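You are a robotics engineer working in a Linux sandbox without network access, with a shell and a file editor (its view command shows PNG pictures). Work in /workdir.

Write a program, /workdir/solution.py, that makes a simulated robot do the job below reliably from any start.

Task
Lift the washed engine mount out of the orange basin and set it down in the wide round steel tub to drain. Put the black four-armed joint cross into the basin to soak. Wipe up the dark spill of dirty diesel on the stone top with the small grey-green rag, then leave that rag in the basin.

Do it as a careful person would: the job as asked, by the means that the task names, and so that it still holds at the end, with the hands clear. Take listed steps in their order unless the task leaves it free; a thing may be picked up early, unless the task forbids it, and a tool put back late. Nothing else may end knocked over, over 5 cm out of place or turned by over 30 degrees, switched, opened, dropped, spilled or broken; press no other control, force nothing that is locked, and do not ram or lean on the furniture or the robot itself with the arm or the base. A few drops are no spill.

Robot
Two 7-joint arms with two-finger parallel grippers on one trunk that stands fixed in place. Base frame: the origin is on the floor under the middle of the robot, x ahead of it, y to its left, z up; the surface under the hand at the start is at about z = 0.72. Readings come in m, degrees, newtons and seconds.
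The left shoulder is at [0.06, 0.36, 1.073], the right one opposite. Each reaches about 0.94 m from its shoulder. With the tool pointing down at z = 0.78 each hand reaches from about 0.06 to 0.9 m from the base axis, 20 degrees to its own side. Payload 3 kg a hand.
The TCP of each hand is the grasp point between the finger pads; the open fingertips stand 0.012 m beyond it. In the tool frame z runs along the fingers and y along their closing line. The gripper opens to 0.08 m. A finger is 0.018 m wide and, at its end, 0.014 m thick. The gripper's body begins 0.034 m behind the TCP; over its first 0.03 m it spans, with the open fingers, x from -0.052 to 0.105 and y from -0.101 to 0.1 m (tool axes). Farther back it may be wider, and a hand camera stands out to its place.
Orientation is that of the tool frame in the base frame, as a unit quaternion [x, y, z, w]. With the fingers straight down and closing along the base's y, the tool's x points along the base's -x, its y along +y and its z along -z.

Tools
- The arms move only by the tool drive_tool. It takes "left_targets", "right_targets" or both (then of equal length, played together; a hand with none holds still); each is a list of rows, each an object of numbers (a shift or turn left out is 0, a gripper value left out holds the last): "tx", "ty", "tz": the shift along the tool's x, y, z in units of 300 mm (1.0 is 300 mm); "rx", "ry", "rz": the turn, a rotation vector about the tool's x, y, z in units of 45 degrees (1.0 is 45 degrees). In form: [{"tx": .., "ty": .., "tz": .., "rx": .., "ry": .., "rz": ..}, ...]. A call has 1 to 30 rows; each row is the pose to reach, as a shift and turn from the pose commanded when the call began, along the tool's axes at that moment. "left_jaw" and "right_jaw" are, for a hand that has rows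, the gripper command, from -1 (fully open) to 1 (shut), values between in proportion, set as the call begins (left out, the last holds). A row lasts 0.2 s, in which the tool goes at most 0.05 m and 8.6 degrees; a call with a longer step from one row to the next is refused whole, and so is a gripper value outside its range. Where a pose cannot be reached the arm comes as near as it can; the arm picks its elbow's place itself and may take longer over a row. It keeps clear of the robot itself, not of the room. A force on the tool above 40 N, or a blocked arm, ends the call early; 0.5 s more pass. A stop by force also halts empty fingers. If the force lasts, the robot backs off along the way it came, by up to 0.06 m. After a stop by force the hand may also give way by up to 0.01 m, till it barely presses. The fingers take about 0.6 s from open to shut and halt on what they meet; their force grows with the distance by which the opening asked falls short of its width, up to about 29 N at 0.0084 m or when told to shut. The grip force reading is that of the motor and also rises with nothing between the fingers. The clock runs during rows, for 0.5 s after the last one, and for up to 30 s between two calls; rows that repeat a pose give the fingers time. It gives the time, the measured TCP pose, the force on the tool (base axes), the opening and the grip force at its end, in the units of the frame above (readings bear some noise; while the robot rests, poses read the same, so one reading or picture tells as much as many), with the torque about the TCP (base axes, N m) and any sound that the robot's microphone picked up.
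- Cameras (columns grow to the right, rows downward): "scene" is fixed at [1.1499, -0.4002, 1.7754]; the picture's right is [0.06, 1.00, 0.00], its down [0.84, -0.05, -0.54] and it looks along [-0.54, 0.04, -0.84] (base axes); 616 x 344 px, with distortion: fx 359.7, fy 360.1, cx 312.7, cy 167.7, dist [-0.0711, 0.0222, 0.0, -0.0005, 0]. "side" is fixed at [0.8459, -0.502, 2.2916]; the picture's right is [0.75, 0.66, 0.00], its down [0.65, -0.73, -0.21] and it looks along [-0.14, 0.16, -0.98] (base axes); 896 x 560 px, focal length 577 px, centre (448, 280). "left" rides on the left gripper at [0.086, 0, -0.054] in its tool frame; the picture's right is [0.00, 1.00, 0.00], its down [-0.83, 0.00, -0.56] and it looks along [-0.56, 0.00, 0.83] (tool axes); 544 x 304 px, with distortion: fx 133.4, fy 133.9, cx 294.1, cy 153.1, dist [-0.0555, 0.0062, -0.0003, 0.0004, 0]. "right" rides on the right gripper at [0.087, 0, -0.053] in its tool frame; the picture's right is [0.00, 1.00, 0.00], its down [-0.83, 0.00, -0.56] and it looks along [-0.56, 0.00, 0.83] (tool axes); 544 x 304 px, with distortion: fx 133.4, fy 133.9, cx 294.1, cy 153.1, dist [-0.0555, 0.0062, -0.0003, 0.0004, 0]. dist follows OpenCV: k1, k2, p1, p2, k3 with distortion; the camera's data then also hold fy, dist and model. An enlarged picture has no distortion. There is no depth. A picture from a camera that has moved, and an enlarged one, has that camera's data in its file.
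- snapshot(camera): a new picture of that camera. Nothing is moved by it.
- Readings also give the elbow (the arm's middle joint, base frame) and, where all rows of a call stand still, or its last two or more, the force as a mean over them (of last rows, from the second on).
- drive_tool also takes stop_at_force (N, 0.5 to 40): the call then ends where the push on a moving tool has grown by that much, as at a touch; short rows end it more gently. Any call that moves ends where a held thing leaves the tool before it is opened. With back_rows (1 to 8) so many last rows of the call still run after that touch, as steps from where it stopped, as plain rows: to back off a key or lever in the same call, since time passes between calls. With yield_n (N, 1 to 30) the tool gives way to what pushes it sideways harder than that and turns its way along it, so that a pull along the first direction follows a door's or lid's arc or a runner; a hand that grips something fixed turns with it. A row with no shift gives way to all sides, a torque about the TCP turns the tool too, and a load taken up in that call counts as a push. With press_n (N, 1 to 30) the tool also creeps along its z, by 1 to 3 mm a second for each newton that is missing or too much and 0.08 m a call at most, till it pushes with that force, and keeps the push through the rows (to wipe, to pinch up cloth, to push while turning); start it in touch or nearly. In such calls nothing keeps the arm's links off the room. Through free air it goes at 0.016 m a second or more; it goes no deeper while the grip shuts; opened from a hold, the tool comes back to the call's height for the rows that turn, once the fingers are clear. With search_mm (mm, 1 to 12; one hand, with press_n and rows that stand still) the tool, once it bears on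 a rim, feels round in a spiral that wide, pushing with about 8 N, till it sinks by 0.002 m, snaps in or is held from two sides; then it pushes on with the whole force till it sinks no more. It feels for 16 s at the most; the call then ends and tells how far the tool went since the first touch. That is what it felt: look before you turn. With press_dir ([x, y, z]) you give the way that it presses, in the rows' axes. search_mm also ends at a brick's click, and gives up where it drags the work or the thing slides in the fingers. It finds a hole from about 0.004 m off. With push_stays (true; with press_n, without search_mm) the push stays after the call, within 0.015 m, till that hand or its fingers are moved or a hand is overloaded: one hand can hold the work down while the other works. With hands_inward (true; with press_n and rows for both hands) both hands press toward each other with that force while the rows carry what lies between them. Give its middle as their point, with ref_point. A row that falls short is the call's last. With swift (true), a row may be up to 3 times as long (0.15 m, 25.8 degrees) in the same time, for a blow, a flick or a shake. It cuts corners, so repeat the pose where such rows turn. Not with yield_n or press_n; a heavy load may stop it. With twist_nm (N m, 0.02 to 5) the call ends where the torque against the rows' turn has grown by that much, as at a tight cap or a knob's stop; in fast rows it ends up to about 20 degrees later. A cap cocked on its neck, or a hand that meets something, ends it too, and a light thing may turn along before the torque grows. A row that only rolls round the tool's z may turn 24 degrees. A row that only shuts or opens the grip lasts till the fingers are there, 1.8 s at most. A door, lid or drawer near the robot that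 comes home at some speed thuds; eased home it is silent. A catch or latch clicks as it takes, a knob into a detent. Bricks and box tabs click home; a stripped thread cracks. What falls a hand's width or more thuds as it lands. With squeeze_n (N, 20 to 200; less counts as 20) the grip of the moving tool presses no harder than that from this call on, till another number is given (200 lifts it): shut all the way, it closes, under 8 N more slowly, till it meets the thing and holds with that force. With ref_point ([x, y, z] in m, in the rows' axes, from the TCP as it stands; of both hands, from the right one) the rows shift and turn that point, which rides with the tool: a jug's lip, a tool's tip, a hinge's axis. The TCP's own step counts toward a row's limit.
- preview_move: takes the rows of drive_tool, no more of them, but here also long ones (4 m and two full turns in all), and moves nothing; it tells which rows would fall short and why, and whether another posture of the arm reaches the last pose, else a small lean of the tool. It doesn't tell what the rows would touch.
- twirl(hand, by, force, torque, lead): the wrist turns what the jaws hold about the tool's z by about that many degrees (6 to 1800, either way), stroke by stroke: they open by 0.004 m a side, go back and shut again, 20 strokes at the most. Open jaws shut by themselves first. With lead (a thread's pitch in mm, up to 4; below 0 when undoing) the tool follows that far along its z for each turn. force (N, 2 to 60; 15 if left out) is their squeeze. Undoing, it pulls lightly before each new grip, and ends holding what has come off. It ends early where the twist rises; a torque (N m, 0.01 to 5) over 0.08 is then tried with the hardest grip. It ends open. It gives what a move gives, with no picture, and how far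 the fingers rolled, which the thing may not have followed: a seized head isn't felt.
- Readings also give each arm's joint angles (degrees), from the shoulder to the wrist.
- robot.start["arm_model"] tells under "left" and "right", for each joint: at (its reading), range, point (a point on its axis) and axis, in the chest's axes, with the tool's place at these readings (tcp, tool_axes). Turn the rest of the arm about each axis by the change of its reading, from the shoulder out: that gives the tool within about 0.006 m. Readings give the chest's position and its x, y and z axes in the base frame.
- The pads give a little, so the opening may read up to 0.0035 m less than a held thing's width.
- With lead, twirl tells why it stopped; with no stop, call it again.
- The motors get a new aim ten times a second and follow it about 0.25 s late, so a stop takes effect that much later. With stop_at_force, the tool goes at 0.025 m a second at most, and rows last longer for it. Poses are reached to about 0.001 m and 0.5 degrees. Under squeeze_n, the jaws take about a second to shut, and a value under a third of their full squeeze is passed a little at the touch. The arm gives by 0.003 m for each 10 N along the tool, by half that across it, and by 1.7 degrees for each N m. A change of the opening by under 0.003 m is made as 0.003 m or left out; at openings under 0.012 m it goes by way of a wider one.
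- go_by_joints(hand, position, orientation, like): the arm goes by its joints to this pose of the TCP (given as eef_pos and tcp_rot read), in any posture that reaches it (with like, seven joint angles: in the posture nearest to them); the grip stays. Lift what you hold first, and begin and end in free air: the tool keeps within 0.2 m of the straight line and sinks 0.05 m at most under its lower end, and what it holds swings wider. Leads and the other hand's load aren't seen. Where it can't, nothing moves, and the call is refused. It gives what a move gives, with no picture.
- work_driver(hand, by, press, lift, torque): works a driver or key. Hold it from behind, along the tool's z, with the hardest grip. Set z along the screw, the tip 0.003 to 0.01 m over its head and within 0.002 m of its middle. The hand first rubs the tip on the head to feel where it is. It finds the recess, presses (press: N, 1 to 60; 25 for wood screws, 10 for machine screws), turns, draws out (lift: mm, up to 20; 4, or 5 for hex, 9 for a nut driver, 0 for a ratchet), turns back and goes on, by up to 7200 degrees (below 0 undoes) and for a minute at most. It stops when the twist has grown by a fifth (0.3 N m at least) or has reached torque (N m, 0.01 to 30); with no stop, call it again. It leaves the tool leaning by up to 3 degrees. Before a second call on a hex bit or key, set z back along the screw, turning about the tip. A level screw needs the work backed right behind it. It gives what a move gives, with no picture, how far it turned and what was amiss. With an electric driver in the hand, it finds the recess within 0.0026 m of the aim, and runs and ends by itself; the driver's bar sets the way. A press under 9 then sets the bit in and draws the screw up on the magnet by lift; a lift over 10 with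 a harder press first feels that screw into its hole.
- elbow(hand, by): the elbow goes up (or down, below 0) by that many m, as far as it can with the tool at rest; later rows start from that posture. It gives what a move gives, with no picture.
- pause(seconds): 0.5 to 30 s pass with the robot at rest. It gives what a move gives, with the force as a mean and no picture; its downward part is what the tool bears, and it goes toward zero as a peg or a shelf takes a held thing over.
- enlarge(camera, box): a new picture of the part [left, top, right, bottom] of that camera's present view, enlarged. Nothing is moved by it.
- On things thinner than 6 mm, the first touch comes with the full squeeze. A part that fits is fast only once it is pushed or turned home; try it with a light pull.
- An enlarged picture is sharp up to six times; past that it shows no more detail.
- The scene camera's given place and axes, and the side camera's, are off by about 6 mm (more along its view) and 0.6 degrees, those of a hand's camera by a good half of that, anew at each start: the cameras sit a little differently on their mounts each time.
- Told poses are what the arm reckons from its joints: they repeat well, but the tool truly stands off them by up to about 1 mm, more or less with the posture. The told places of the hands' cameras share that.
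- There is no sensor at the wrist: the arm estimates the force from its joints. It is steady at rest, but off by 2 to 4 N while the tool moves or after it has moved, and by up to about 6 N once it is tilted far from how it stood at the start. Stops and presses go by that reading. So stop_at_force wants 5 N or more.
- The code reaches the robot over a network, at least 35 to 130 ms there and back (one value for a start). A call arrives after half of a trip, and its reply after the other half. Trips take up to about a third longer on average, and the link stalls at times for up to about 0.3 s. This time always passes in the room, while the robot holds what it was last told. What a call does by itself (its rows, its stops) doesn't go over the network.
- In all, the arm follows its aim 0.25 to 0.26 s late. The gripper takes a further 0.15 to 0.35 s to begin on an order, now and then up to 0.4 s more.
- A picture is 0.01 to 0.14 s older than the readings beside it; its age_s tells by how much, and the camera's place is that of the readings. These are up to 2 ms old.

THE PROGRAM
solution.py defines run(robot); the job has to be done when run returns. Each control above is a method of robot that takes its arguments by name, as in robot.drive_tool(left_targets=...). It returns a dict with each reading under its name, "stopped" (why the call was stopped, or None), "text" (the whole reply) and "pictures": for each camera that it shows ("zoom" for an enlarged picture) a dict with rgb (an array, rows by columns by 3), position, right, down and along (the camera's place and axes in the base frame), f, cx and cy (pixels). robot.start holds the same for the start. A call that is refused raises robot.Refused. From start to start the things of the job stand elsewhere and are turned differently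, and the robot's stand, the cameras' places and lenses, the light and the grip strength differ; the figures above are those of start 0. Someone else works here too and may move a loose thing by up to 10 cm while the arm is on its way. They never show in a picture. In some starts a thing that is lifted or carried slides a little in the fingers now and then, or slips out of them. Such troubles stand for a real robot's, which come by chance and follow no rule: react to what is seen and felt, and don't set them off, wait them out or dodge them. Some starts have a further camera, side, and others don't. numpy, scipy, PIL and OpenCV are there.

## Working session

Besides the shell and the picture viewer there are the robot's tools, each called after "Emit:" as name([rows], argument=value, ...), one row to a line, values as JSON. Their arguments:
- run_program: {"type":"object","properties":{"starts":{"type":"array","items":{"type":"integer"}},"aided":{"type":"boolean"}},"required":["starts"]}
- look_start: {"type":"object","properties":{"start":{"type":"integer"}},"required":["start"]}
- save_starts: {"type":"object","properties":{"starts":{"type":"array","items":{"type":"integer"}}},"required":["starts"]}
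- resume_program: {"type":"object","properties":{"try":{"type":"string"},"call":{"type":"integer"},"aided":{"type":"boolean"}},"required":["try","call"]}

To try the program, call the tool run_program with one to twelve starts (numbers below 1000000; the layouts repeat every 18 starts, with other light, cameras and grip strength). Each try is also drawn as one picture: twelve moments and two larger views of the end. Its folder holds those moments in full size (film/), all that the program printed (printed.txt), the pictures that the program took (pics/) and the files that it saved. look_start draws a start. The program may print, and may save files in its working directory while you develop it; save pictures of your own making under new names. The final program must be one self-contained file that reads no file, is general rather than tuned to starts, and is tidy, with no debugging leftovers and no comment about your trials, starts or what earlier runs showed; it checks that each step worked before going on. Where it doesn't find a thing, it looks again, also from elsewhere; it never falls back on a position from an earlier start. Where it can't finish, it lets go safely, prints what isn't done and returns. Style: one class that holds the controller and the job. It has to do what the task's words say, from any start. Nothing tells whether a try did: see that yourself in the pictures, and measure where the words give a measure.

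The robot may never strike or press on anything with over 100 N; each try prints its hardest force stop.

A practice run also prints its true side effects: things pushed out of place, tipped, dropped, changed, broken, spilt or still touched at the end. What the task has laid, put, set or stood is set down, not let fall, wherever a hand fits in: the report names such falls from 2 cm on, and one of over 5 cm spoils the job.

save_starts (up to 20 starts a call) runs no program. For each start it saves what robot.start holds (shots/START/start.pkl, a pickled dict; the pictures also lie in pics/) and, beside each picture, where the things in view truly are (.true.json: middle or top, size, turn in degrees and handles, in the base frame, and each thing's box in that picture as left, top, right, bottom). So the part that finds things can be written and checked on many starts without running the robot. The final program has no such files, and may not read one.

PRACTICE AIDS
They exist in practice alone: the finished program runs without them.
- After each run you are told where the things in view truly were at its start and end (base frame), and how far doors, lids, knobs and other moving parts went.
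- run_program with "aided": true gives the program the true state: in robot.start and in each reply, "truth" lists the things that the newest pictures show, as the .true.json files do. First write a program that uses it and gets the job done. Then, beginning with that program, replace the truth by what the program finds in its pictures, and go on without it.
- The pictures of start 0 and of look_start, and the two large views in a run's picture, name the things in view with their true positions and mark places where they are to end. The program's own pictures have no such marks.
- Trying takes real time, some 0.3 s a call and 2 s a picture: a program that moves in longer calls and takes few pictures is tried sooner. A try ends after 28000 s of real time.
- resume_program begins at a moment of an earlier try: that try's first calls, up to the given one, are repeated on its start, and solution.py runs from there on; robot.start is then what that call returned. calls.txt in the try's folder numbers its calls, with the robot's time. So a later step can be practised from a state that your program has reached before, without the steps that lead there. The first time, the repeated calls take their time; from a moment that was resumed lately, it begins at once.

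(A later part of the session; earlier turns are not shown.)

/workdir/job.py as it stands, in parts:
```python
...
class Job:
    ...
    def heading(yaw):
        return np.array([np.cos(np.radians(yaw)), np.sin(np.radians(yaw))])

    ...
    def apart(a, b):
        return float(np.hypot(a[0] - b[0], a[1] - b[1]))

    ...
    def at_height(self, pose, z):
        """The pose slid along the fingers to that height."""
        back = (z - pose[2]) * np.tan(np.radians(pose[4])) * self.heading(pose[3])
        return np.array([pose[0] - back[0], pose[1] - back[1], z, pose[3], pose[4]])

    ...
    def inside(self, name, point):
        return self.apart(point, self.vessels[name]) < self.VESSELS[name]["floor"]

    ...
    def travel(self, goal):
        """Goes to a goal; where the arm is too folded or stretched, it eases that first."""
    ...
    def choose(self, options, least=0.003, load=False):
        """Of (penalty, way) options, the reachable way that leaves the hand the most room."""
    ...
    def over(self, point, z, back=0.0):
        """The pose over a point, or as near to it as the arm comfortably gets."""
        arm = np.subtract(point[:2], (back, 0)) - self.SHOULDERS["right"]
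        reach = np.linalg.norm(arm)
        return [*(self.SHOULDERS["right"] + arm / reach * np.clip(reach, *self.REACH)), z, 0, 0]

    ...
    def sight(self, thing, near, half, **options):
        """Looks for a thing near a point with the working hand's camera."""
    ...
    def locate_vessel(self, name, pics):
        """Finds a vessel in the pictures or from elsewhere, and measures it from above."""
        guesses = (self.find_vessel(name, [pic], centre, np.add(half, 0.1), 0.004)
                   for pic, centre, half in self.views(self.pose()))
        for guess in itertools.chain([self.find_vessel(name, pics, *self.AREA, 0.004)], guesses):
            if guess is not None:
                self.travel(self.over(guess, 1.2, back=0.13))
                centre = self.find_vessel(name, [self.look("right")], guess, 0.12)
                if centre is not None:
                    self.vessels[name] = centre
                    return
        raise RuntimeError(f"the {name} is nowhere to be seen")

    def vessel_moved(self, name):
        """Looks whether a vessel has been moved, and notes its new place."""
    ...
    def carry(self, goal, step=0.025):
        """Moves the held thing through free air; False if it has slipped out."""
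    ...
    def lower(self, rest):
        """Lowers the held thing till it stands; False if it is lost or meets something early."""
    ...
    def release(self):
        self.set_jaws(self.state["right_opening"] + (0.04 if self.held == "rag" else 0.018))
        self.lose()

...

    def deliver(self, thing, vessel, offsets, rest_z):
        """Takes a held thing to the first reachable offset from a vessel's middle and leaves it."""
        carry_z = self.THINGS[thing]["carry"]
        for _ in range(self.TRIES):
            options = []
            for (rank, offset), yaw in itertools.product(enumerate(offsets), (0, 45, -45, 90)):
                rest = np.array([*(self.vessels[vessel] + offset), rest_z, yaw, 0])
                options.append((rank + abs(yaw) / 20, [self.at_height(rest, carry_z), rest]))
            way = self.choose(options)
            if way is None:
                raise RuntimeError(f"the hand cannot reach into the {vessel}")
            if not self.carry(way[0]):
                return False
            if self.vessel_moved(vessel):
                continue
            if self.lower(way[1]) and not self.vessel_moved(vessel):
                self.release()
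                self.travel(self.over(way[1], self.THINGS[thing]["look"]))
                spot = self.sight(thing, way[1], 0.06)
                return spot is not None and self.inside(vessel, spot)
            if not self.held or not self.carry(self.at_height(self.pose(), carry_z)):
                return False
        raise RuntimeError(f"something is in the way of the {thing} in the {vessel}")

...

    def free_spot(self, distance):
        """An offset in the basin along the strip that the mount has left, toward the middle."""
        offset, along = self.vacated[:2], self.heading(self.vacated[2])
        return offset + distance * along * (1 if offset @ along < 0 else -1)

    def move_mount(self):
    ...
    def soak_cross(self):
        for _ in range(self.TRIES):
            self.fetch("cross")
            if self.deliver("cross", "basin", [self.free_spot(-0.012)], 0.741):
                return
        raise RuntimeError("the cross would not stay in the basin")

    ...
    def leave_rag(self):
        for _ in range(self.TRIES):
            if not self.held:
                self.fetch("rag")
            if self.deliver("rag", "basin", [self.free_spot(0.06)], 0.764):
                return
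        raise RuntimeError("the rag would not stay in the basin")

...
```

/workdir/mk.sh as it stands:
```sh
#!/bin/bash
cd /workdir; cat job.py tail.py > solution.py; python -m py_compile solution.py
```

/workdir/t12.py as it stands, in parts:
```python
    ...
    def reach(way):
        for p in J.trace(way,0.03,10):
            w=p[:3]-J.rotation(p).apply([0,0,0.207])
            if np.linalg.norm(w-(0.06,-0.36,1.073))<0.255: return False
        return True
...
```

```bash
cd /workdir; python - <<'E'
s=open('job.py').read()
def rep(a,b):
    global s
    assert s.count(a)==1,a
    s=s.replace(a,b)
rep('''        """Finds a vessel in the pictures or from elsewhere, and measures it from above."""
''','''        """Finds a vessel in the pictures or from elsewhere, and confirms it from above.

        Where the two places agree, their mean evens out the cameras' errors.
        """
''')
rep('''                    self.vessels[name] = centre
                    return
''','''                    agreed = self.apart(centre, guess) < 0.035
                    self.vessels[name] = (centre + guess) / 2 if agreed else centre
                    return
''')
rep('''    def deliver(self, thing, vessel, offsets, rest_z):
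        """Takes a held thing to the first reachable offset from a vessel's middle and leaves it."""
        carry_z = self.THINGS[thing]["carry"]
        for _ in range(self.TRIES):
            options = []
            for (rank, offset), yaw in itertools.product(enumerate(offsets), (0, 45, -45, 90)):
                rest = np.array([*(self.vessels[vessel] + offset), rest_z, yaw, 0])
                options.append((rank + abs(yaw) / 20, [self.at_height(rest, carry_z), rest]))
            way = self.choose(options)
            if way is None:
                raise RuntimeError(f"the hand cannot reach into the {vessel}")
            if not self.carry(way[0]):
                return False
            if self.vessel_moved(vessel):
                continue
            if self.lower(way[1]) and not self.vessel_moved(vessel):
                self.release()
                self.travel(self.over(way[1], self.THINGS[thing]["look"]))
                spot = self.sight(thing, way[1], 0.06)
                return spot is not None and self.inside(vessel, spot)
''','''    def plan_rest(self, vessel, offsets, carry_z, rest_z):
        """The way down to the first offset from a vessel's middle that the hand can reach."""
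        for offset in offsets:
            rests = [np.array([*(self.vessels[vessel] + offset), rest_z, yaw, 0])
                     for yaw in (0, 45, -45, 90)]
            way = self.choose((abs(rest[3]) / 20, [self.at_height(rest, carry_z), rest])
                              for rest in rests)
            if way:
                return way
        raise RuntimeError(f"the hand cannot reach into the {vessel}")

    def deliver(self, thing, vessel, offsets, rest_z):
        """Sets the held thing down in a vessel; True if it is then seen there."""
        carry_z = self.THINGS[thing]["carry"]
        for _ in range(self.TRIES):
            above, rest = self.plan_rest(vessel, offsets, carry_z, rest_z)
            if not self.carry(above):
                return False
            if self.vessel_moved(vessel):
                continue
            if self.lower(rest) and not self.vessel_moved(vessel):
                self.release()
                self.travel(self.over(rest, self.THINGS[thing]["look"]))
                spot = self.sight(thing, rest, 0.06)
                return spot is not None and self.inside(vessel, spot)
''')
rep('''    def free_spot(self, distance):
        """An offset in the basin along the strip that the mount has left, toward the middle."""
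        offset, along = self.vacated[:2], self.heading(self.vacated[2])
        return offset + distance * along * (1 if offset @ along < 0 else -1)
''','''    def free_spots(self, distance):
        """An offset in the basin along the strip that the mount has left; then more central."""
        offset, along = self.vacated[:2], self.heading(self.vacated[2])
        spot = offset + distance * along * (1 if offset @ along < 0 else -1)
        return [share * spot for share in (1, 0.8, 0.6, 0.3, 0)]
''')
rep('[self.free_spot(-0.012)]','self.free_spots(-0.012)')
rep('[self.free_spot(0.06)]','self.free_spots(0.06)')
open('job.py','w').write(s)
E
awk 'length>100' job.py; ./mk.sh; sed -n 20,50p runs/040_start5008/calls.txt | tr '\n' ';'
```

```text
20 26.5 s drive_tool;21 28.3 s drive_tool;22 31.8 s drive_tool;23 31.9 s preview_move;24 36.4 s drive_tool;25 36.7 s snapshot;26 36.7 s snapshot;27 43.2 s drive_tool;28 49.1 s drive_tool;29 49.2 s snapshot;30 49.2 s snapshot;31 51.8 s drive_tool;32 53.5 s drive_tool;33 53.8 s enlarge;34 56.0 s drive_tool;35 59.1 s drive_tool;36 59.1 s enlarge;37 61.1 s drive_tool;38 61.2 s enlarge;39 62.0 s preview_move;40 64.3 s drive_tool;41 64.3 s enlarge;42 64.8 s preview_move;43 65.5 s drive_tool;44 67.3 s drive_tool;45 67.3 s enlarge;46 71.9 s drive_tool;47 73.3 s drive_tool;48 76.0 s drive_tool;49 76.0 s enlarge;50 76.9 s preview_move;
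```

Emit:
run_program(starts=[5009,2016,5001,5008])

```text
start 5009: the program ran to its end; ended at 372 s after 174 calls; force stops 0; side effects: none; picture: runs/043_start5009/film.png
truly, at the start (base frame, m): engine mount middle [0.617, -0.46, 0.793], turned 120.0 degrees; catch tub middle [0.704, -0.02, 0.76], turned 90.0 degrees; universal joint cross middle [0.34, -0.273, 0.733], turned -90.0 degrees; wash basin middle [0.57, -0.463, 0.789], turned -90.0 degrees; small rag middle [0.422, 0.025, 0.729], its own corners [[0.389, -0.015, 0.72], [0.391, -0.015, 0.72], [0.39, -0.016, 0.723], [0.39, -0.012, 0.728]], 23% lying open; stud nut middle [0.61, -0.423, 0.832], turned 120.0 degrees; emery paper middle [0.508, -0.436, 0.734], its own corners [[0.501, -0.465, 0.724], [0.538, -0.432, 0.724], [0.512, -0.406, 0.724], [0.475, -0.439, 0.73]], 83% lying open; stud nut middle [0.646, -0.485, 0.832], turned 120.0 degrees; wash rag middle [0.529, -0.554, 0.733], its own corners [[0.5, -0.582, 0.75], [0.561, -0.584, 0.741], [0.559, -0.524, 0.724], [0.497, -0.523, 0.729]], 96% lying open
truly, at the end (base frame, m): engine mount middle [0.693, 0.004, 0.793], turned 180.0 degrees; catch tub middle [0.704, -0.02, 0.76], turned 89.0 degrees; universal joint cross middle [0.608, -0.477, 0.737], turned -45.0 degrees; wash basin middle [0.57, -0.463, 0.789], turned -90.0 degrees; small rag middle [0.571, -0.414, 0.736], its own corners [[0.555, -0.467, 0.725], [0.556, -0.466, 0.724], [0.557, -0.467, 0.724], [0.547, -0.465, 0.734]], 20% lying open; pebble middle [0.484, 0.671, 0.952], turned 42.0 degrees; emery paper middle [0.506, -0.437, 0.734], its own corners [[0.5, -0.466, 0.724], [0.538, -0.433, 0.724], [0.51, -0.407, 0.724], [0.474, -0.441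, 0.731]], 84% lying open; mount bracket middle [0.55, 0.303, 0.745], turned -90.0 degrees; wash rag middle [0.529, -0.554, 0.733], its own corners [[0.5, -0.582, 0.75], [0.561, -0.584, 0.741], [0.559, -0.524, 0.724], [0.497, -0.523, 0.729]], 96% lying open

start 2016: the program ran to its end; ended at 265 s after 133 calls; force stops 0; side effects: none; picture: runs/043_start2016/film.png
truly, at the start (base frame, m): engine mount middle [0.738, -0.517, 0.793], turned 120.0 degrees; catch tub middle [0.688, -0.05, 0.76], turned 4.0 degrees; universal joint cross middle [0.352, -0.368, 0.733], turned 163.0 degrees; wash basin middle [0.691, -0.52, 0.789], turned -90.0 degrees; small rag middle [0.472, 0.025, 0.729], its own corners [[0.439, -0.015, 0.72], [0.441, -0.015, 0.72], [0.44, -0.016, 0.723], [0.44, -0.012, 0.728]], 23% lying open; stud nut middle [0.731, -0.48, 0.832], turned 120.0 degrees; emery paper middle [0.628, -0.493, 0.734], its own corners [[0.621, -0.522, 0.724], [0.659, -0.489, 0.724], [0.634, -0.463, 0.724], [0.596, -0.496, 0.73]], 82% lying open
truly, at the end (base frame, m): engine mount middle [0.685, -0.035, 0.793], turned -180.0 degrees; catch tub middle [0.688, -0.05, 0.76], turned 4.0 degrees; universal joint cross middle [0.73, -0.532, 0.737], turned 135.0 degrees; wash basin middle [0.691, -0.52, 0.789], turned -90.0 degrees; small rag middle [0.694, -0.469, 0.739], its own corners [[0.713, -0.52, 0.748], [0.713, -0.519, 0.749], [0.715, -0.521, 0.756], [0.707, -0.523, 0.755]], 21% lying open; pebble middle [0.534, 0.671, 0.952], turned 42.0 degrees

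start 5001: the program ran to its end; ended at 267 s after 137 calls; force stops 0; side effects: none; picture: runs/043_start5001/film.png
truly, at the start (base frame, m): engine mount middle [0.748, -0.467, 0.793], turned 120.0 degrees; catch tub middle [0.831, -0.08, 0.76], turned -90.0 degrees; universal joint cross middle [0.328, -0.387, 0.733], turned 111.0 degrees; wash basin middle [0.701, -0.47, 0.789], turned -90.0 degrees; small rag middle [0.422, 0.075, 0.729], its own corners [[0.389, 0.035, 0.72], [0.391, 0.035, 0.72], [0.39, 0.034, 0.723], [0.39, 0.038, 0.728]], 23% lying open; stud nut middle [0.741, -0.43, 0.832], turned 120.0 degrees
truly, at the end (base frame, m): engine mount middle [0.811, -0.065, 0.793], turned -180.0 degrees; catch tub middle [0.831, -0.08, 0.76], turned -90.0 degrees; universal joint cross middle [0.739, -0.478, 0.737], turned 135.0 degrees; wash basin middle [0.701, -0.47, 0.789], turned -90.0 degrees; small rag middle [0.701, -0.415, 0.739], its own corners [[0.728, -0.46, 0.748], [0.729, -0.459, 0.749], [0.726, -0.461, 0.749], [0.72, -0.466, 0.75]], 19% lying open

start 5008: the program ran to its end; ended at 254 s after 131 calls; force stops 0; side effects: none; picture: runs/043_start5008/film.png
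truly, at the start (base frame, m): engine mount middle [0.717, -0.687, 0.793], turned 120.0 degrees; catch tub middle [0.732, -0.209, 0.76], turned -177.0 degrees; universal joint cross middle [0.396, -0.384, 0.733], turned 104.0 degrees; wash basin middle [0.67, -0.69, 0.789], turned -90.0 degrees; small rag middle [0.522, 0.025, 0.729], its own corners [[0.489, -0.015, 0.72], [0.491, -0.015, 0.72], [0.49, -0.016, 0.723], [0.49, -0.012, 0.728]], 23% lying open; stud nut middle [0.71, -0.65, 0.832], turned 120.0 degrees; emery paper middle [0.606, -0.664, 0.734], its own corners [[0.601, -0.693, 0.724], [0.636, -0.658, 0.724], [0.608, -0.634, 0.724], [0.574, -0.67, 0.73]], 80% lying open
truly, at the end (base frame, m): engine mount middle [0.733, -0.192, 0.793], turned -180.0 degrees; catch tub middle [0.732, -0.209, 0.76], turned -177.0 degrees; universal joint cross middle [0.713, -0.703, 0.737], turned 135.0 degrees; wash basin middle [0.67, -0.69, 0.789], turned -90.0 degrees; small rag middle [0.672, -0.643, 0.74], its own corners [[0.695, -0.692, 0.748], [0.696, -0.691, 0.749], [0.694, -0.693, 0.749], [0.686, -0.696, 0.746]], 18% lying open
```

```bash
cd /workdir; for d in runs/043*; do echo $d; grep -E "> deliver|limit|left the|END" $d/log.txt | sed -E 's/; the commanded pose[^|]*//; s/\(right hand\): //' | cut -c1-220; done
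```

```text
runs/043_start2016
  > deliver mount tub [[-0.,-0.],[-0.018,-0.009],[-0.036,-0.018],..] 0.835 
  > deliver cross basin [[0.043,-0.007],[0.034,-0.006],[0.026,-0.004],..] 0.741 
  > deliver rag basin [[0.007,0.055],[0.006,0.044],[0.004,0.033],..] 0.764 
END vessels={'basin': '[0.686,-0.524]', 'tub': '[0.679,-0.051]'} spill={'left': '[0.455,-0.127]', 'scene': '[0.47,-0.132]'} cpu=7
runs/043_start5001
  > deliver mount tub [[-0.,-0.],[-0.019,-0.007],[-0.037,-0.014],..] 0.835 
  > deliver cross basin [[0.044,-0.012],[0.035,-0.01],[0.026,-0.007],..] 0.741 
  > deliver rag basin [[0.008,0.05],[0.006,0.04],[0.005,0.03],..] 0.764 
END vessels={'basin': '[0.695,-0.466]', 'tub': '[0.822,-0.076]'} spill={'left': '[0.401,-0.073]', 'scene': '[0.398,-0.068]', 'side': '[0.387,-0.064]'} cpu=7
runs/043_start5008
  > deliver mount tub [[-0.,-0.],[-0.02,-0.004],[-0.039,-0.009],..] 0.835 
  > deliver cross basin [[0.039,-0.012],[0.031,-0.01],[0.023,-0.007],..] 0.741 
  > deliver rag basin [[0.003,0.05],[0.002,0.04],[0.002,0.03],..] 0.764 
END vessels={'basin': '[0.673,-0.691]', 'tub': '[0.732,-0.209]'} spill={'left': '[0.497,-0.125]', 'scene': '[0.508,-0.124]', 'side': '[0.488,-0.125]'} cpu=6
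runs/043_start5009
  > deliver mount tub [[-0.,-0.],[-0.018,-0.01],[-0.035,-0.019],..] 0.835 
  > deliver cross basin [[0.051,-0.016],[0.041,-0.013],[0.031,-0.01],..] 0.741 
  > deliver rag basin [[0.015,0.046],[0.012,0.037],[0.009,0.028],..] 0.764 
END vessels={'basin': '[0.557,-0.461]', 'tub': '[0.69,-0.014]'} spill={'left': '[0.404,-0.116]', 'scene': '[0.393,-0.108]', 'side': '[0.387,-0.115]'} cpu=7
```

```bash
cd /workdir && ls && wc -l job.py && grep -n -i -E "rub|residue|fetch|slid|slip" runs/043_start5009/log.txt | head -50
```

```text
__pycache__
cov.py
cov_job.pkl
cov_job_v027.pkl
dev.py
ev.py
exp1.py
exp2.py
exp3.py
exp4.py
exp5.py
exp6.py
exp7.py
fin.py
final.py
h_drop.py
h_slide.py
h_slide2.py
h_txt.py
h_views.py
harness.py
ik.py
job.py
job_keep.py
job_v021.py
job_v022.py
job_v027.py
job_v033.py
job_v034.py
job_v040.py
lab.py
mk.sh
mkh.sh
pics
pre_hem.py
probe1.py
runs
seq.py
sh.py
shots
sl.py
sm.py
solution.py
sp.py
start0
t1.py
t10.py
t11.py
t12.py
t13.py
t14.py
t15.py
t2.py
t3.py
t4.py
t5.py
t6.py
t7.py
t8.py
t9.py
tail.py
te.py
tl.py
tm.py
truth.py
tubpics.json
v
vb.py
ve.py
ve2.py
vis.py
916 job.py
19:  > fetch mount 
42:  < fetch  -> [0.602,-0.467,120.]
64:  > fetch cross 
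93:  < fetch  -> [0.336,-0.272,0.]
118:  > fetch rag 
138:  < fetch  -> [0.418,0.024,27.432]
139:  > rub [0.389,-0.12] 
164:  < rub  -> None
165:  > fetch rag 
185:  < fetch  -> [0.375,-0.122,-14.249]
189:  residue <pic left> [0.404,-0.116]  -> <(12, 2)>
192:  residue <pic side> [0.387,-0.115]  -> []
193:  > rub [0.377,-0.133] 
218:  < rub  -> None
219:  > fetch rag 
239:  < fetch  -> [0.364,-0.126,-31.483]
243:  residue <pic left> [0.404,-0.116]  -> []
246:  residue <pic side> [0.387,-0.115]  -> []
```

```bash
cd /workdir && sed -n 1,470p job.py
```

```text
"""Moves the engine mount to the tub, soaks the joint cross and wipes up the diesel spill."""
import itertools

import cv2
import numpy as np
from scipy.signal import fftconvolve
from scipy.spatial.transform import Rotation


class Job:
    """The right hand does the work; the left one stands aside and watches the spill.

    A pose is (x, y, z, yaw, tilt) of the TCP and a spot is (x, y, yaw) of a thing, in metres
    and degrees. With a positive tilt the hand leans back, toward its camera.
    """

    TOP = 0.72
    LOW = 0.80
    CLEAR = 0.96
    TRIES = 8
    SHOULDERS = {"left": (0.06, 0.36), "right": (0.06, -0.36)}
    REACH = (0.28, 0.72)
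    AREA = ((0.60, -0.30), (0.34, 0.58))
    LOOKOUTS = [(x, y) for x in (0.48, 0.76) for y in (-0.65, -0.33, 0.0)]
    LEFT_LOOKOUTS = [(0.38, 0.32, 1.15, -45, 0), (0.55, 0.34, 1.15, -85, 0),
                     (0.28, 0.30, 1.25, -30, 10)]
    REST = (0.40, -0.45, 1.15, 0, 0)

    # Height of the rim, and radii of its two edges, of the floor inside and of the foot outside.
    VESSELS = {
        "basin": dict(rim=0.858, edges=(0.2095, 0.2205), floor=0.108, foot=0.15),
        "tub": dict(rim=0.801, edges=(0.1465, 0.155), floor=0.128, foot=0.14),
    }
    # Height of the thing's visible face; TCP heights to look at it, to hover, to grip and to
    # carry it; openings of a good grip; the hand's turns from its axis and the hand's tilts.
    THINGS = {
        "mount": dict(face=0.862, look=1.035, hover=0.92, grip=0.835, carry=1.025,
                      width=(0.044, 0.056), turns=(0,), period=180, tilts=(0,)),
        "cross": dict(face=0.740, look=0.98, hover=0.80, grip=0.737, carry=0.92,
                      width=(0.046, 0.065), turns=(45, 33, 57), period=90,
                      tilts=(0, -10, 10, -20, 20)),
        "rag": dict(face=0.728, look=0.98, hover=0.80, grip=0.7338, carry=1.02,
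                    width=(-1, 0.03), turns=(0, -20, 20, -45, 45, 90), period=180, tilts=(0, 15)),
    }
    # Boxes in the tool frame: a held cross, open fingers, body, camera, connector, flange.
    HAND = (((-0.038, 0.038), (-0.038, 0.038), (-0.010, 0.010)),
            ((-0.009, 0.009), (-0.056, 0.056), (-0.034, 0.012)),
            ((-0.028, 0.028), (-0.101, 0.101), (-0.140, -0.034)),
            ((0.028, 0.105), (-0.020, 0.020), (-0.096, -0.034)),
            ((-0.055, -0.028), (-0.012, 0.012), (-0.096, -0.034)),
            ((-0.045, 0.045), (-0.022, 0.022), (-0.170, -0.100)))

    def __init__(self, robot):
        self.robot = robot
        self.state = dict(robot.start)
        self.cameras = dict(robot.start["pictures"])
        self.fixed_cameras = [name for name in self.cameras if name not in self.SHOULDERS]
        self.hand_points = [
            np.array(list(itertools.product(*[
                np.linspace(low, high, 2 + int((high - low) / 0.015)) for low, high in box])))
            for box in self.HAND]
        self.stone = {}
        self.vessels = {}
        self.places = {}
        self.first_seen = {}
        self.spill_views = {}
        self.vacated = None
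        self.held = None
        self.lifted_from = None

    # ------------------------------------------------------------------ geometry

    @staticmethod
    def wrap(angle, period=360):
        return (angle + period / 2) % period - period / 2

    @staticmethod
    def heading(yaw):
        return np.array([np.cos(np.radians(yaw)), np.sin(np.radians(yaw))])

    @staticmethod
    def apart(a, b):
        return float(np.hypot(a[0] - b[0], a[1] - b[1]))

    @staticmethod
    def rotation(pose):
        return Rotation.from_euler("ZY", [pose[3], 180 - pose[4]], degrees=True)

    def at_height(self, pose, z):
        """The pose slid along the fingers to that height."""
        back = (z - pose[2]) * np.tan(np.radians(pose[4])) * self.heading(pose[3])
        return np.array([pose[0] - back[0], pose[1] - back[1], z, pose[3], pose[4]])

    def upright(self, pose, z):
        """The upright pose at that height over a pose, or as near to it as the arm can fold."""
        arm = pose[:2] - self.SHOULDERS["right"]
        arm *= max(1, self.REACH[0] / np.linalg.norm(arm))
        return np.array([*(self.SHOULDERS["right"] + arm), z, pose[3], 0])

    def rise(self, pose, z):
        """The way up from a pose: off the top along the fingers, then straightening."""
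        low = self.at_height(pose, max(pose[2], self.LOW))
        return [low, self.upright(low, z)]

    def wrist_yaw(self, point, yaw, hand="right"):
        """The same yaw, counted from the middle of the wrist's range at that point."""
        x, y = np.subtract(point[:2], self.SHOULDERS[hand])
        middle = np.degrees(np.arctan2(y, x)) + 45
        return middle + self.wrap(yaw - middle)

    @staticmethod
    def trace(way, step, turn):
        """Poses along the way, about a step and a turn apart; the first one is left out."""
        poses = []
        for a, b in zip(np.array(way[:-1], float), np.array(way[1:], float)):
            parts = max(np.linalg.norm((b - a)[:3]) / step, np.linalg.norm((b - a)[3:]) / turn)
            count = max(1, int(np.ceil(parts - 0.15)))
            poses += [a + (b - a) * (i + 1) / count for i in range(count)]
        return poses

    def clearance(self, way):
        """The least room that each box of the hand has; last, that of the folding arm."""
        poses = [way[0], *self.trace(way, 0.015, 10)]
        frames = [(np.array(pose[:3]), self.rotation(pose).as_matrix().T) for pose in poses]
        room = []
        for index, box in enumerate(self.hand_points):
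            points = np.concatenate([origin + box @ axes for origin, axes in frames])
            z = points[:, 2]
            gaps = [z - self.TOP] if index > 1 else []
            for name, centre in self.vessels.items():
                size = self.VESSELS[name]
                lip = size["rim"] - 0.015
                radius = np.linalg.norm(points[:, :2] - centre, axis=1)
                inner = np.interp(z, (self.TOP, size["rim"]), (size["floor"], size["edges"][0]))
                outer = np.interp(z, (self.TOP, lip), (size["foot"], size["edges"][1]))
                side = np.maximum(inner - radius, radius - outer)
                above = np.hypot(np.maximum(side, 0), z - size["rim"])
                gaps.append(np.where(z > size["rim"], above, side))
            room.append(np.min(gaps))
        wrists = [origin - 0.21 * axes[2] for origin, axes in frames]
        fold = min(self.apart(wrist, self.SHOULDERS["right"]) for wrist in wrists) - 0.24
        return np.array([*room, fold])

    def room(self, point):
        """How far a point lies outside the nearest rim."""
        return min(self.apart(point, centre) - self.VESSELS[name]["edges"][1]
                   for name, centre in self.vessels.items())

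    def inside(self, name, point):
        return self.apart(point, self.vessels[name]) < self.VESSELS[name]["floor"]

    # -------------------------------------------------------------------- motion

    def frame(self, hand):
        return (np.array(self.state[hand + "_eef_pos"]),
                Rotation.from_quat(self.state[hand + "_tcp_rot"]))

    def pose(self, hand="right"):
        position, rotation = self.frame(hand)
        axes = rotation.as_matrix()
        yaw = np.degrees(np.arctan2(-axes[0, 1], axes[1, 1]))
        tilt = np.degrees(np.arctan2(axes[:2, 2] @ self.heading(yaw), -axes[2, 2]))
        return np.array([*position, self.wrist_yaw(position, yaw, hand), tilt])

    def rows(self, poses, hand="right"):
        position, rotation = self.frame(hand)
        rows = []
        for pose in poses:
            shift = rotation.inv().apply(pose[:3] - position) / 0.3
            turn = np.degrees((rotation.inv() * self.rotation(pose)).as_rotvec()) / 45
            rows.append(dict(zip(("tx", "ty", "tz", "rx", "ry", "rz"),
                                 map(float, [*shift, *turn]))))
        return rows

    def drive(self, *way, hand="right", step=0.04, **options):
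        """Moves through the poses; returns why the robot stopped early, or None."""
        while len(way):
            poses = self.trace([self.pose(hand), *way], step, 7)
            rows = {hand + "_targets": self.rows(poses[:30], hand)}
            self.state.update(self.robot.drive_tool(**rows, **options))
            if self.state["stopped"]:
                if "left the tool" in self.state["stopped"] and not self.pinching():
                    self.lose()
                return self.state["stopped"]
            if np.linalg.norm(self.pose(hand)[:3] - poses[:30][-1][:3]) > 0.03:
                return "the arm fell short"
            way = poses[30:]
        return None

    def route(self, goal):
        """The way to a goal in free air that first leaves the things on the top."""
        here = self.pose()
        level = min(goal[2], self.CLEAR)
        return [goal] if here[2] > level - 0.01 else [*self.rise(here, level), goal]

    def travel(self, goal):
        """Goes to a goal; where the arm is too folded or stretched, it eases that first."""
        for _ in range(3):
            stop = self.drive(*self.route(goal))
            if not stop:
                return
            arm = self.pose()[:2] - self.SHOULDERS["right"]
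            ease = 0.04 * arm / np.linalg.norm(arm) * np.sign(0.5 - np.linalg.norm(arm))
            self.drive(self.pose() + (*ease, 0.02, 0, 0), step=0.005, stop_at_force=10)
        raise RuntimeError("the hand could not move freely: " + stop)

    def reachable(self, way):
        for step in (0.03, 0.05, 0.1, 0.2):
            poses = self.trace([self.pose(), *self.route(way[0]), *way[1:]], step, 200 * step)
            if len(poses) <= 30:
                break
        try:
            reply = self.robot.preview_move(right_targets=self.rows(poses))
        except self.robot.Refused:
            return False
        return "fall short" not in reply["text"]

    def choose(self, options, least=0.003, load=False):
        """Of (penalty, way) options, the reachable way that leaves the hand the most room."""
        ranked = []
        for penalty, way in options:
            room = self.clearance(way)
            turn = abs(way[0][3] - self.pose()[3])
            if room[1:].min() > least:
                squeeze = np.maximum(0.035 - room[0 if load else 1:], 0) / 0.01
                ranked.append(((squeeze ** 2).sum() + penalty + turn / 360, way))
        ranked.sort(key=lambda option: option[0])
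        return next((way for _, way in ranked[:60] if self.reachable(way)), None)

    def set_jaws(self, opening):
        jaw = float(np.clip(1 - opening / 0.04, -1, 1))
        for _ in range(3):
            self.state.update(self.robot.drive_tool(right_targets=[{"tx": 0.0}] * 4, right_jaw=jaw))
            if not self.state["stopped"]:
                return

    def touch_down(self, lowest, force):
        """Creeps toward the pose until a touch that a second push confirms."""
        for _ in range(5):
            before = self.pose()[2]
            stop = self.drive(lowest, step=0.002, stop_at_force=force)
            z = self.pose()[2]
            if not stop or "left the tool" in stop or before - z < 0.003 or z < lowest[2] + 0.012:
                return

    # -------------------------------------------------------------------- seeing

    @staticmethod
    def project(pic, points):
        """Picture columns and rows of base-frame points, and their depth."""
        rays = np.asarray(points, float) - pic["position"]
        depth = np.maximum(rays @ pic["along"], 1e-3)
        x, y = rays @ pic["right"] / depth, rays @ pic["down"] / depth
        if pic.get("dist") is not None:
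            k1, k2, p1, p2, k3 = pic["dist"]
            r = np.minimum(x * x + y * y, 9.0)
            scale = 1 + r * (k1 + r * (k2 + r * k3))
            x, y = (x * scale + 2 * p1 * x * y + p2 * (r + 2 * x * x),
                    y * scale + 2 * p2 * x * y + p1 * (r + 2 * y * y))
        return pic["cx"] + pic["f"] * x, pic["cy"] + pic.get("fy", pic["f"]) * y, depth

    def look(self, camera, centre=None, half=0.0, z=TOP):
        """A new picture, enlarged on a level rectangle if one is given."""
        view = dict(self.cameras[camera])
        notes = dict(camera=camera)
        if camera in self.SHOULDERS:
            position, rotation = self.frame(camera)
            change = rotation * Rotation.from_quat(self.robot.start[camera + "_tcp_rot"]).inv()
            offset = np.subtract(view["position"], self.robot.start[camera + "_eef_pos"])
            view["position"] = position + change.apply(offset)
            view.update({key: change.apply(view[key]) for key in ("right", "down", "along")})
            notes["hand"] = (position, rotation.as_matrix(), self.state[camera + "_opening"])
        if centre is not None:
            corners = [[*(centre[:2] + np.multiply(half, signs)), z]
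                       for signs in itertools.product((-1, 0, 1), repeat=2)]
            u, v, _ = self.project(view, corners)
            height, width = view["rgb"].shape[:2]
            box = np.clip([u.min(), v.min(), u.max(), v.max()], 0, [width, height] * 2)
            if min(box[2:] - box[:2]) > 12:
                reply = self.robot.enlarge(camera=camera, box=[int(edge) for edge in box])
                return dict(reply["pictures"]["zoom"], **notes)
        return dict(self.robot.snapshot(camera=camera)["pictures"][camera], **notes)

    @staticmethod
    def grid(centre, half, cell):
        counts = np.round(np.broadcast_to(half, 2) / cell)
        lines = [centre[i] + cell * np.arange(-counts[i], counts[i] + 1) for i in (0, 1)]
        return np.stack(np.meshgrid(*lines, indexing="ij"), -1)

    def plan_view(self, pic, grid, z):
        """The picture laid flat on a level grid, and which of the cells it really shows."""
        points = np.dstack([grid, np.full(grid.shape[:2], z)])
        u, v, depth = self.project(pic, points)
        height, width = pic["rgb"].shape[:2]
        seen = (depth > 0.02) & (u > 1) & (u < width - 1) & (v > 1) & (v < height - 1)
        if "hand" in pic:
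            position, axes, opening = pic["hand"]
            eye, rays = (pic["position"] - position) @ axes, (points - pic["position"]) @ axes
            passing = eye + rays * ((0.009 - eye[0]) / np.minimum(rays[..., :1], -1e-6))
            beside = abs(passing[..., 1]) > 0.4 * opening - 0.002
            seen &= passing[..., 2] > np.where(beside, 0.015, -0.02)
        rgb = pic["rgb"].astype(np.float32)
        if seen.any():
            pixels = pic["f"] * (grid[1, 0, 0] - grid[0, 0, 0]) / np.median(depth[seen])
            if pixels > 1.3:
                rgb = cv2.GaussianBlur(rgb, (0, 0), 0.4 * pixels)
        flat = cv2.remap(rgb, np.float32(u - 0.5), np.float32(v - 0.5), cv2.INTER_LINEAR,
                         borderMode=cv2.BORDER_REPLICATE)
        return flat, seen

    def bare_top(self, pic, grid):
        """The cells of the top that no vessel covers or hides."""
        bare = np.ones(grid.shape[:2], bool)
        eye = np.asarray(pic["position"])
        for name, centre in self.vessels.items():
            size = self.VESSELS[name]
            for z, radius in ((self.TOP, size["foot"]), (size["rim"], size["edges"][1])):
                crossing = grid + (eye[:2] - grid) * (z - self.TOP) / (eye[2] - self.TOP)
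                bare &= np.linalg.norm(crossing - centre, axis=2) > radius + 0.01
        return bare

    def unobstructed(self, pic, point):
        """Whether the working arm stands clear of the camera's view of a point on the top."""
        tcp = self.pose()[:3]
        arm = self.trace([tcp, tcp + (0, 0, 0.25), self.state["right_elbow"]], 0.03, 1)
        ray = np.array([*point, self.TOP]) - pic["position"]
        gaps = np.linalg.norm(np.cross(np.array(arm) - pic["position"], ray), axis=1)
        return gaps.min() > 0.15 * np.linalg.norm(ray)

    @staticmethod
    def edge_field(rgb, seen):
        """Edge directions as complex numbers of the doubled angle, near 1 in size at an edge."""
        level = cv2.GaussianBlur(np.log(rgb + 20), (0, 0), 0.7)
        along_x, along_y = np.gradient(level, axis=(0, 1))
        slope = along_x + 1j * along_y
        field = (slope ** 2).mean(2) / ((abs(slope) ** 2).mean(2) + 0.04 ** 2)
        return field * cv2.erode(np.uint8(seen), np.ones((5, 5), np.uint8))

    @staticmethod
    def best_match(grid, centre, half, scores):
        """The highest score within the searched rectangle and its spot; scores: (yaw, map)."""
        outside = (abs(grid - centre[:2]) > half).any(2)
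        best = (-1.0, None)
        for yaw, score in scores:
            score = np.where(outside, -1, score)
            cell = np.unravel_index(score.argmax(), score.shape)
            if score[cell] > best[0]:
                best = (score[cell], np.array([*grid[cell], yaw]))
        return best

    def find_vessel(self, name, pics, centre, half, cell=0.002):
        """Matches the two edges of the rim; several cameras may disagree by two cells."""
        size = self.VESSELS[name]
        grid = self.grid(centre, np.add(half, 0.23), cell)
        local = self.grid((0, 0), 0.23, cell) @ [1, 1j]
        ring = sum(np.maximum(1 - abs(abs(local) - radius) / cell, 0) for radius in size["edges"])
        ring = ring / ring.sum() * np.exp(-2j * np.angle(local))
        total = 0
        for pic in pics:
            field = self.edge_field(*self.plan_view(pic, grid, size["rim"]))
            score = fftconvolve(field, ring, "same").real
            if len(pics) > 1:
                score = 0.85 * cv2.dilate(score, np.ones((5, 5))) + 0.15 * cv2.blur(score, (5, 5))
            total = total + score / len(pics)
        score, spot = self.best_match(grid, centre, half, [(0, total)])
        return spot[:2] if score > 0.3 else None

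    def find_mount(self, pic, centre, half, lenient=False):
        """Matches the top edges of the two plates, 0.128 m long and 0.044 m apart.

        They are lighter than the rubber between them and than the basin round them.
        """
        grid = self.grid(centre, np.max(half) + 0.085, 0.001)
        rgb, seen = self.plan_view(pic, grid, self.THINGS["mount"]["face"])
        basin = np.linalg.norm(grid - self.vessels["basin"], axis=2) < 0.26
        layers = np.float32(np.dstack([np.log(rgb.min(2) + 15), seen, basin]))
        shape, middle = seen.shape, seen.shape[0] // 2
        length = np.zeros((1, 161), np.float32)
        length[0, 17:144], length[0, :15], length[0, -15:] = 1 / 127, -1 / 127, -1 / 127

        def match(yaw):
            turn = cv2.getRotationMatrix2D((middle, middle), 90 - yaw, 1)
            level, shown, dark = cv2.split(cv2.warpAffine(layers, turn, shape))
            level = cv2.blur(level, (5, 3))
            shown = cv2.erode(np.uint8(shown > 0.99), np.ones((13, 5), np.uint8))
            bars = []
            for side in (1, -1):
                inward, outward = (level - np.roll(level, side * by, 0) for by in (-5, 5))
                steps = np.array([inward, np.where(dark > 0.5, outward, abs(outward))])
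                ridge = np.clip(steps.min(0) / 0.4, -0.3, 1) + np.clip(steps / 0.5, -0.5, 1).mean(0)
                bar = cv2.filter2D(0.5 * shown * ridge, -1, length, borderType=cv2.BORDER_CONSTANT)
                bars.append(np.roll(bar, side * 22, 0))
            return cv2.warpAffine(0.5 * (np.min(bars, 0) + np.mean(bars, 0)), turn, shape,
                                  flags=cv2.INTER_LINEAR | cv2.WARP_INVERSE_MAP)

        score, spot = self.best_match(grid, centre, half,
                                      ((yaw, match(yaw)) for yaw in range(0, 180, 3)))
        needed = 0.42 if self.room(spot) < 0 else 0.55
        return spot if score > (0.25 if lenient else needed) else None

    def find_cross(self, pic, centre, half, lenient=False):
        """Matches the shading of a four-armed body and the streaks along its polished pins."""
        cell = 0.001 if np.max(half) < 0.16 else 0.0015
        grid = self.grid(centre, np.add(half, 0.06), cell)
        rgb, seen = self.plan_view(pic, grid, self.THINGS["cross"]["face"])
        field = self.edge_field(rgb, seen)
        level = cv2.GaussianBlur(np.log(rgb.mean(2) + 15), (0, 0), 0.001 / cell)
        local = self.grid((0, 0), 0.056, cell) @ [1, 1j]
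        disc = (abs(local) < 0.054) / (abs(local) < 0.054).sum()
        variance = fftconvolve(level ** 2, disc, "same") - fftconvolve(level, disc, "same") ** 2
        spread = np.sqrt(np.maximum(variance, 0) + 0.12 ** 2)
        shown = fftconvolve(seen, disc, "same") > (0.6 if lenient else 0.85)
        soaking = np.linalg.norm(grid - self.vessels["basin"], axis=2) < 0.11

        def likeness(pattern):
            pattern = pattern - (pattern * disc).sum()
            pattern /= np.sqrt((pattern ** 2 * disc).sum())
            return fftconvolve(level, pattern * disc, "same") / spread

        def match(yaw):
            turn = np.exp(1j * np.radians(yaw))
            across, out = np.sort(np.abs([(local / turn).real, (local / turn).imag]), axis=0)
            body = (across < 0.012) & (out < 0.031) | (abs(local) < 0.023)
            pins = (across < 0.011) & (out >= 0.031) & (out < 0.049)
            gleam = (across < 0.005) & (out > 0.032) & (out < 0.046)
            shadow = -0.8 * np.clip((0.040 - abs(local)) / 0.018, 0, 1)
            shade = likeness(np.select([gleam, pins, body], [0.3, -0.6, -1.0], shadow))
            if soaking.any():
                lighter = likeness(np.select([gleam, pins, body], [1.0, 0.5, 0.5], 0.0))
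                shade = np.where(soaking, np.maximum(shade, lighter), shade)
            streaks = []
            for arm in turn * np.array([1, 1j, -1, -1j]):
                pin = (abs((local / arm).real - 0.039) < 0.006) & (abs((local / arm).imag) < 0.009)
                streaks.append(fftconvolve(-(field / arm ** 2).real, pin / pin.sum(), "same"))
            streaks = np.sort(streaks, axis=0)
            return shown * (0.5 * shade + 0.25 * (streaks.mean(0) + streaks[:2].mean(0)))

        score, spot = self.best_match(grid, centre, half,
                                      ((yaw, match(yaw)) for yaw in range(0, 90, 5)))
        return spot if score > (0.3 if lenient else 0.43) else None

    def tints(self, pic, grid, z):
        """How much greener and warmer than the stone each cell is, and where that can be told."""
        rgb, seen = self.plan_view(pic, grid, z)
        seen &= cv2.blur(np.float32(rgb.max(2) > 247), (5, 5)) < 0.1
        red, green, blue = np.log(cv2.GaussianBlur(rgb, (0, 0), 1.3) + 8).transpose(2, 0, 1)
        tints = np.dstack([green - (red + blue) / 2, red - blue, (red + green + blue) / 3])
        stone = seen & self.bare_top(pic, grid)
        if stone.sum() > 8000 or pic["camera"] not in self.stone and stone.any():
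            self.stone[pic["camera"]] = np.median(tints[stone], axis=0)
        greener, warmer, lighter = (tints - self.stone.get(pic["camera"], 0)).transpose(2, 0, 1)
        return greener, warmer, seen & (lighter > -0.8)

    def rag_cells(self, pic, grid, z):
        greener, warmer, clear = self.tints(pic, grid, z)
        return clear & (greener > 0.02) & (greener < 0.075) & (warmer > 0.035), warmer

    @staticmethod
    def patches(mask, grid, centre, half):
        """The solid patches of a mask that lie in the searched rectangle, largest first."""
        disc = cv2.getStructuringElement(cv2.MORPH_ELLIPSE, (7, 7))
        count, labels = cv2.connectedComponents(cv2.morphologyEx(
            cv2.morphologyEx(np.uint8(mask), cv2.MORPH_CLOSE, np.ones((3, 3))),
            cv2.MORPH_OPEN, disc))
        found = sorted((labels == i for i in range(1, count)), key=np.sum, reverse=True)
        return [patch for patch in found if 250 < patch.sum() < 8000
                and (abs(grid[patch].mean(0) - centre[:2]) <= half).all()]

    def find_rag(self, pic, centre, half, lenient=False):
        """A yellowish green patch: a point of cloth near its middle, and its long axis."""
```

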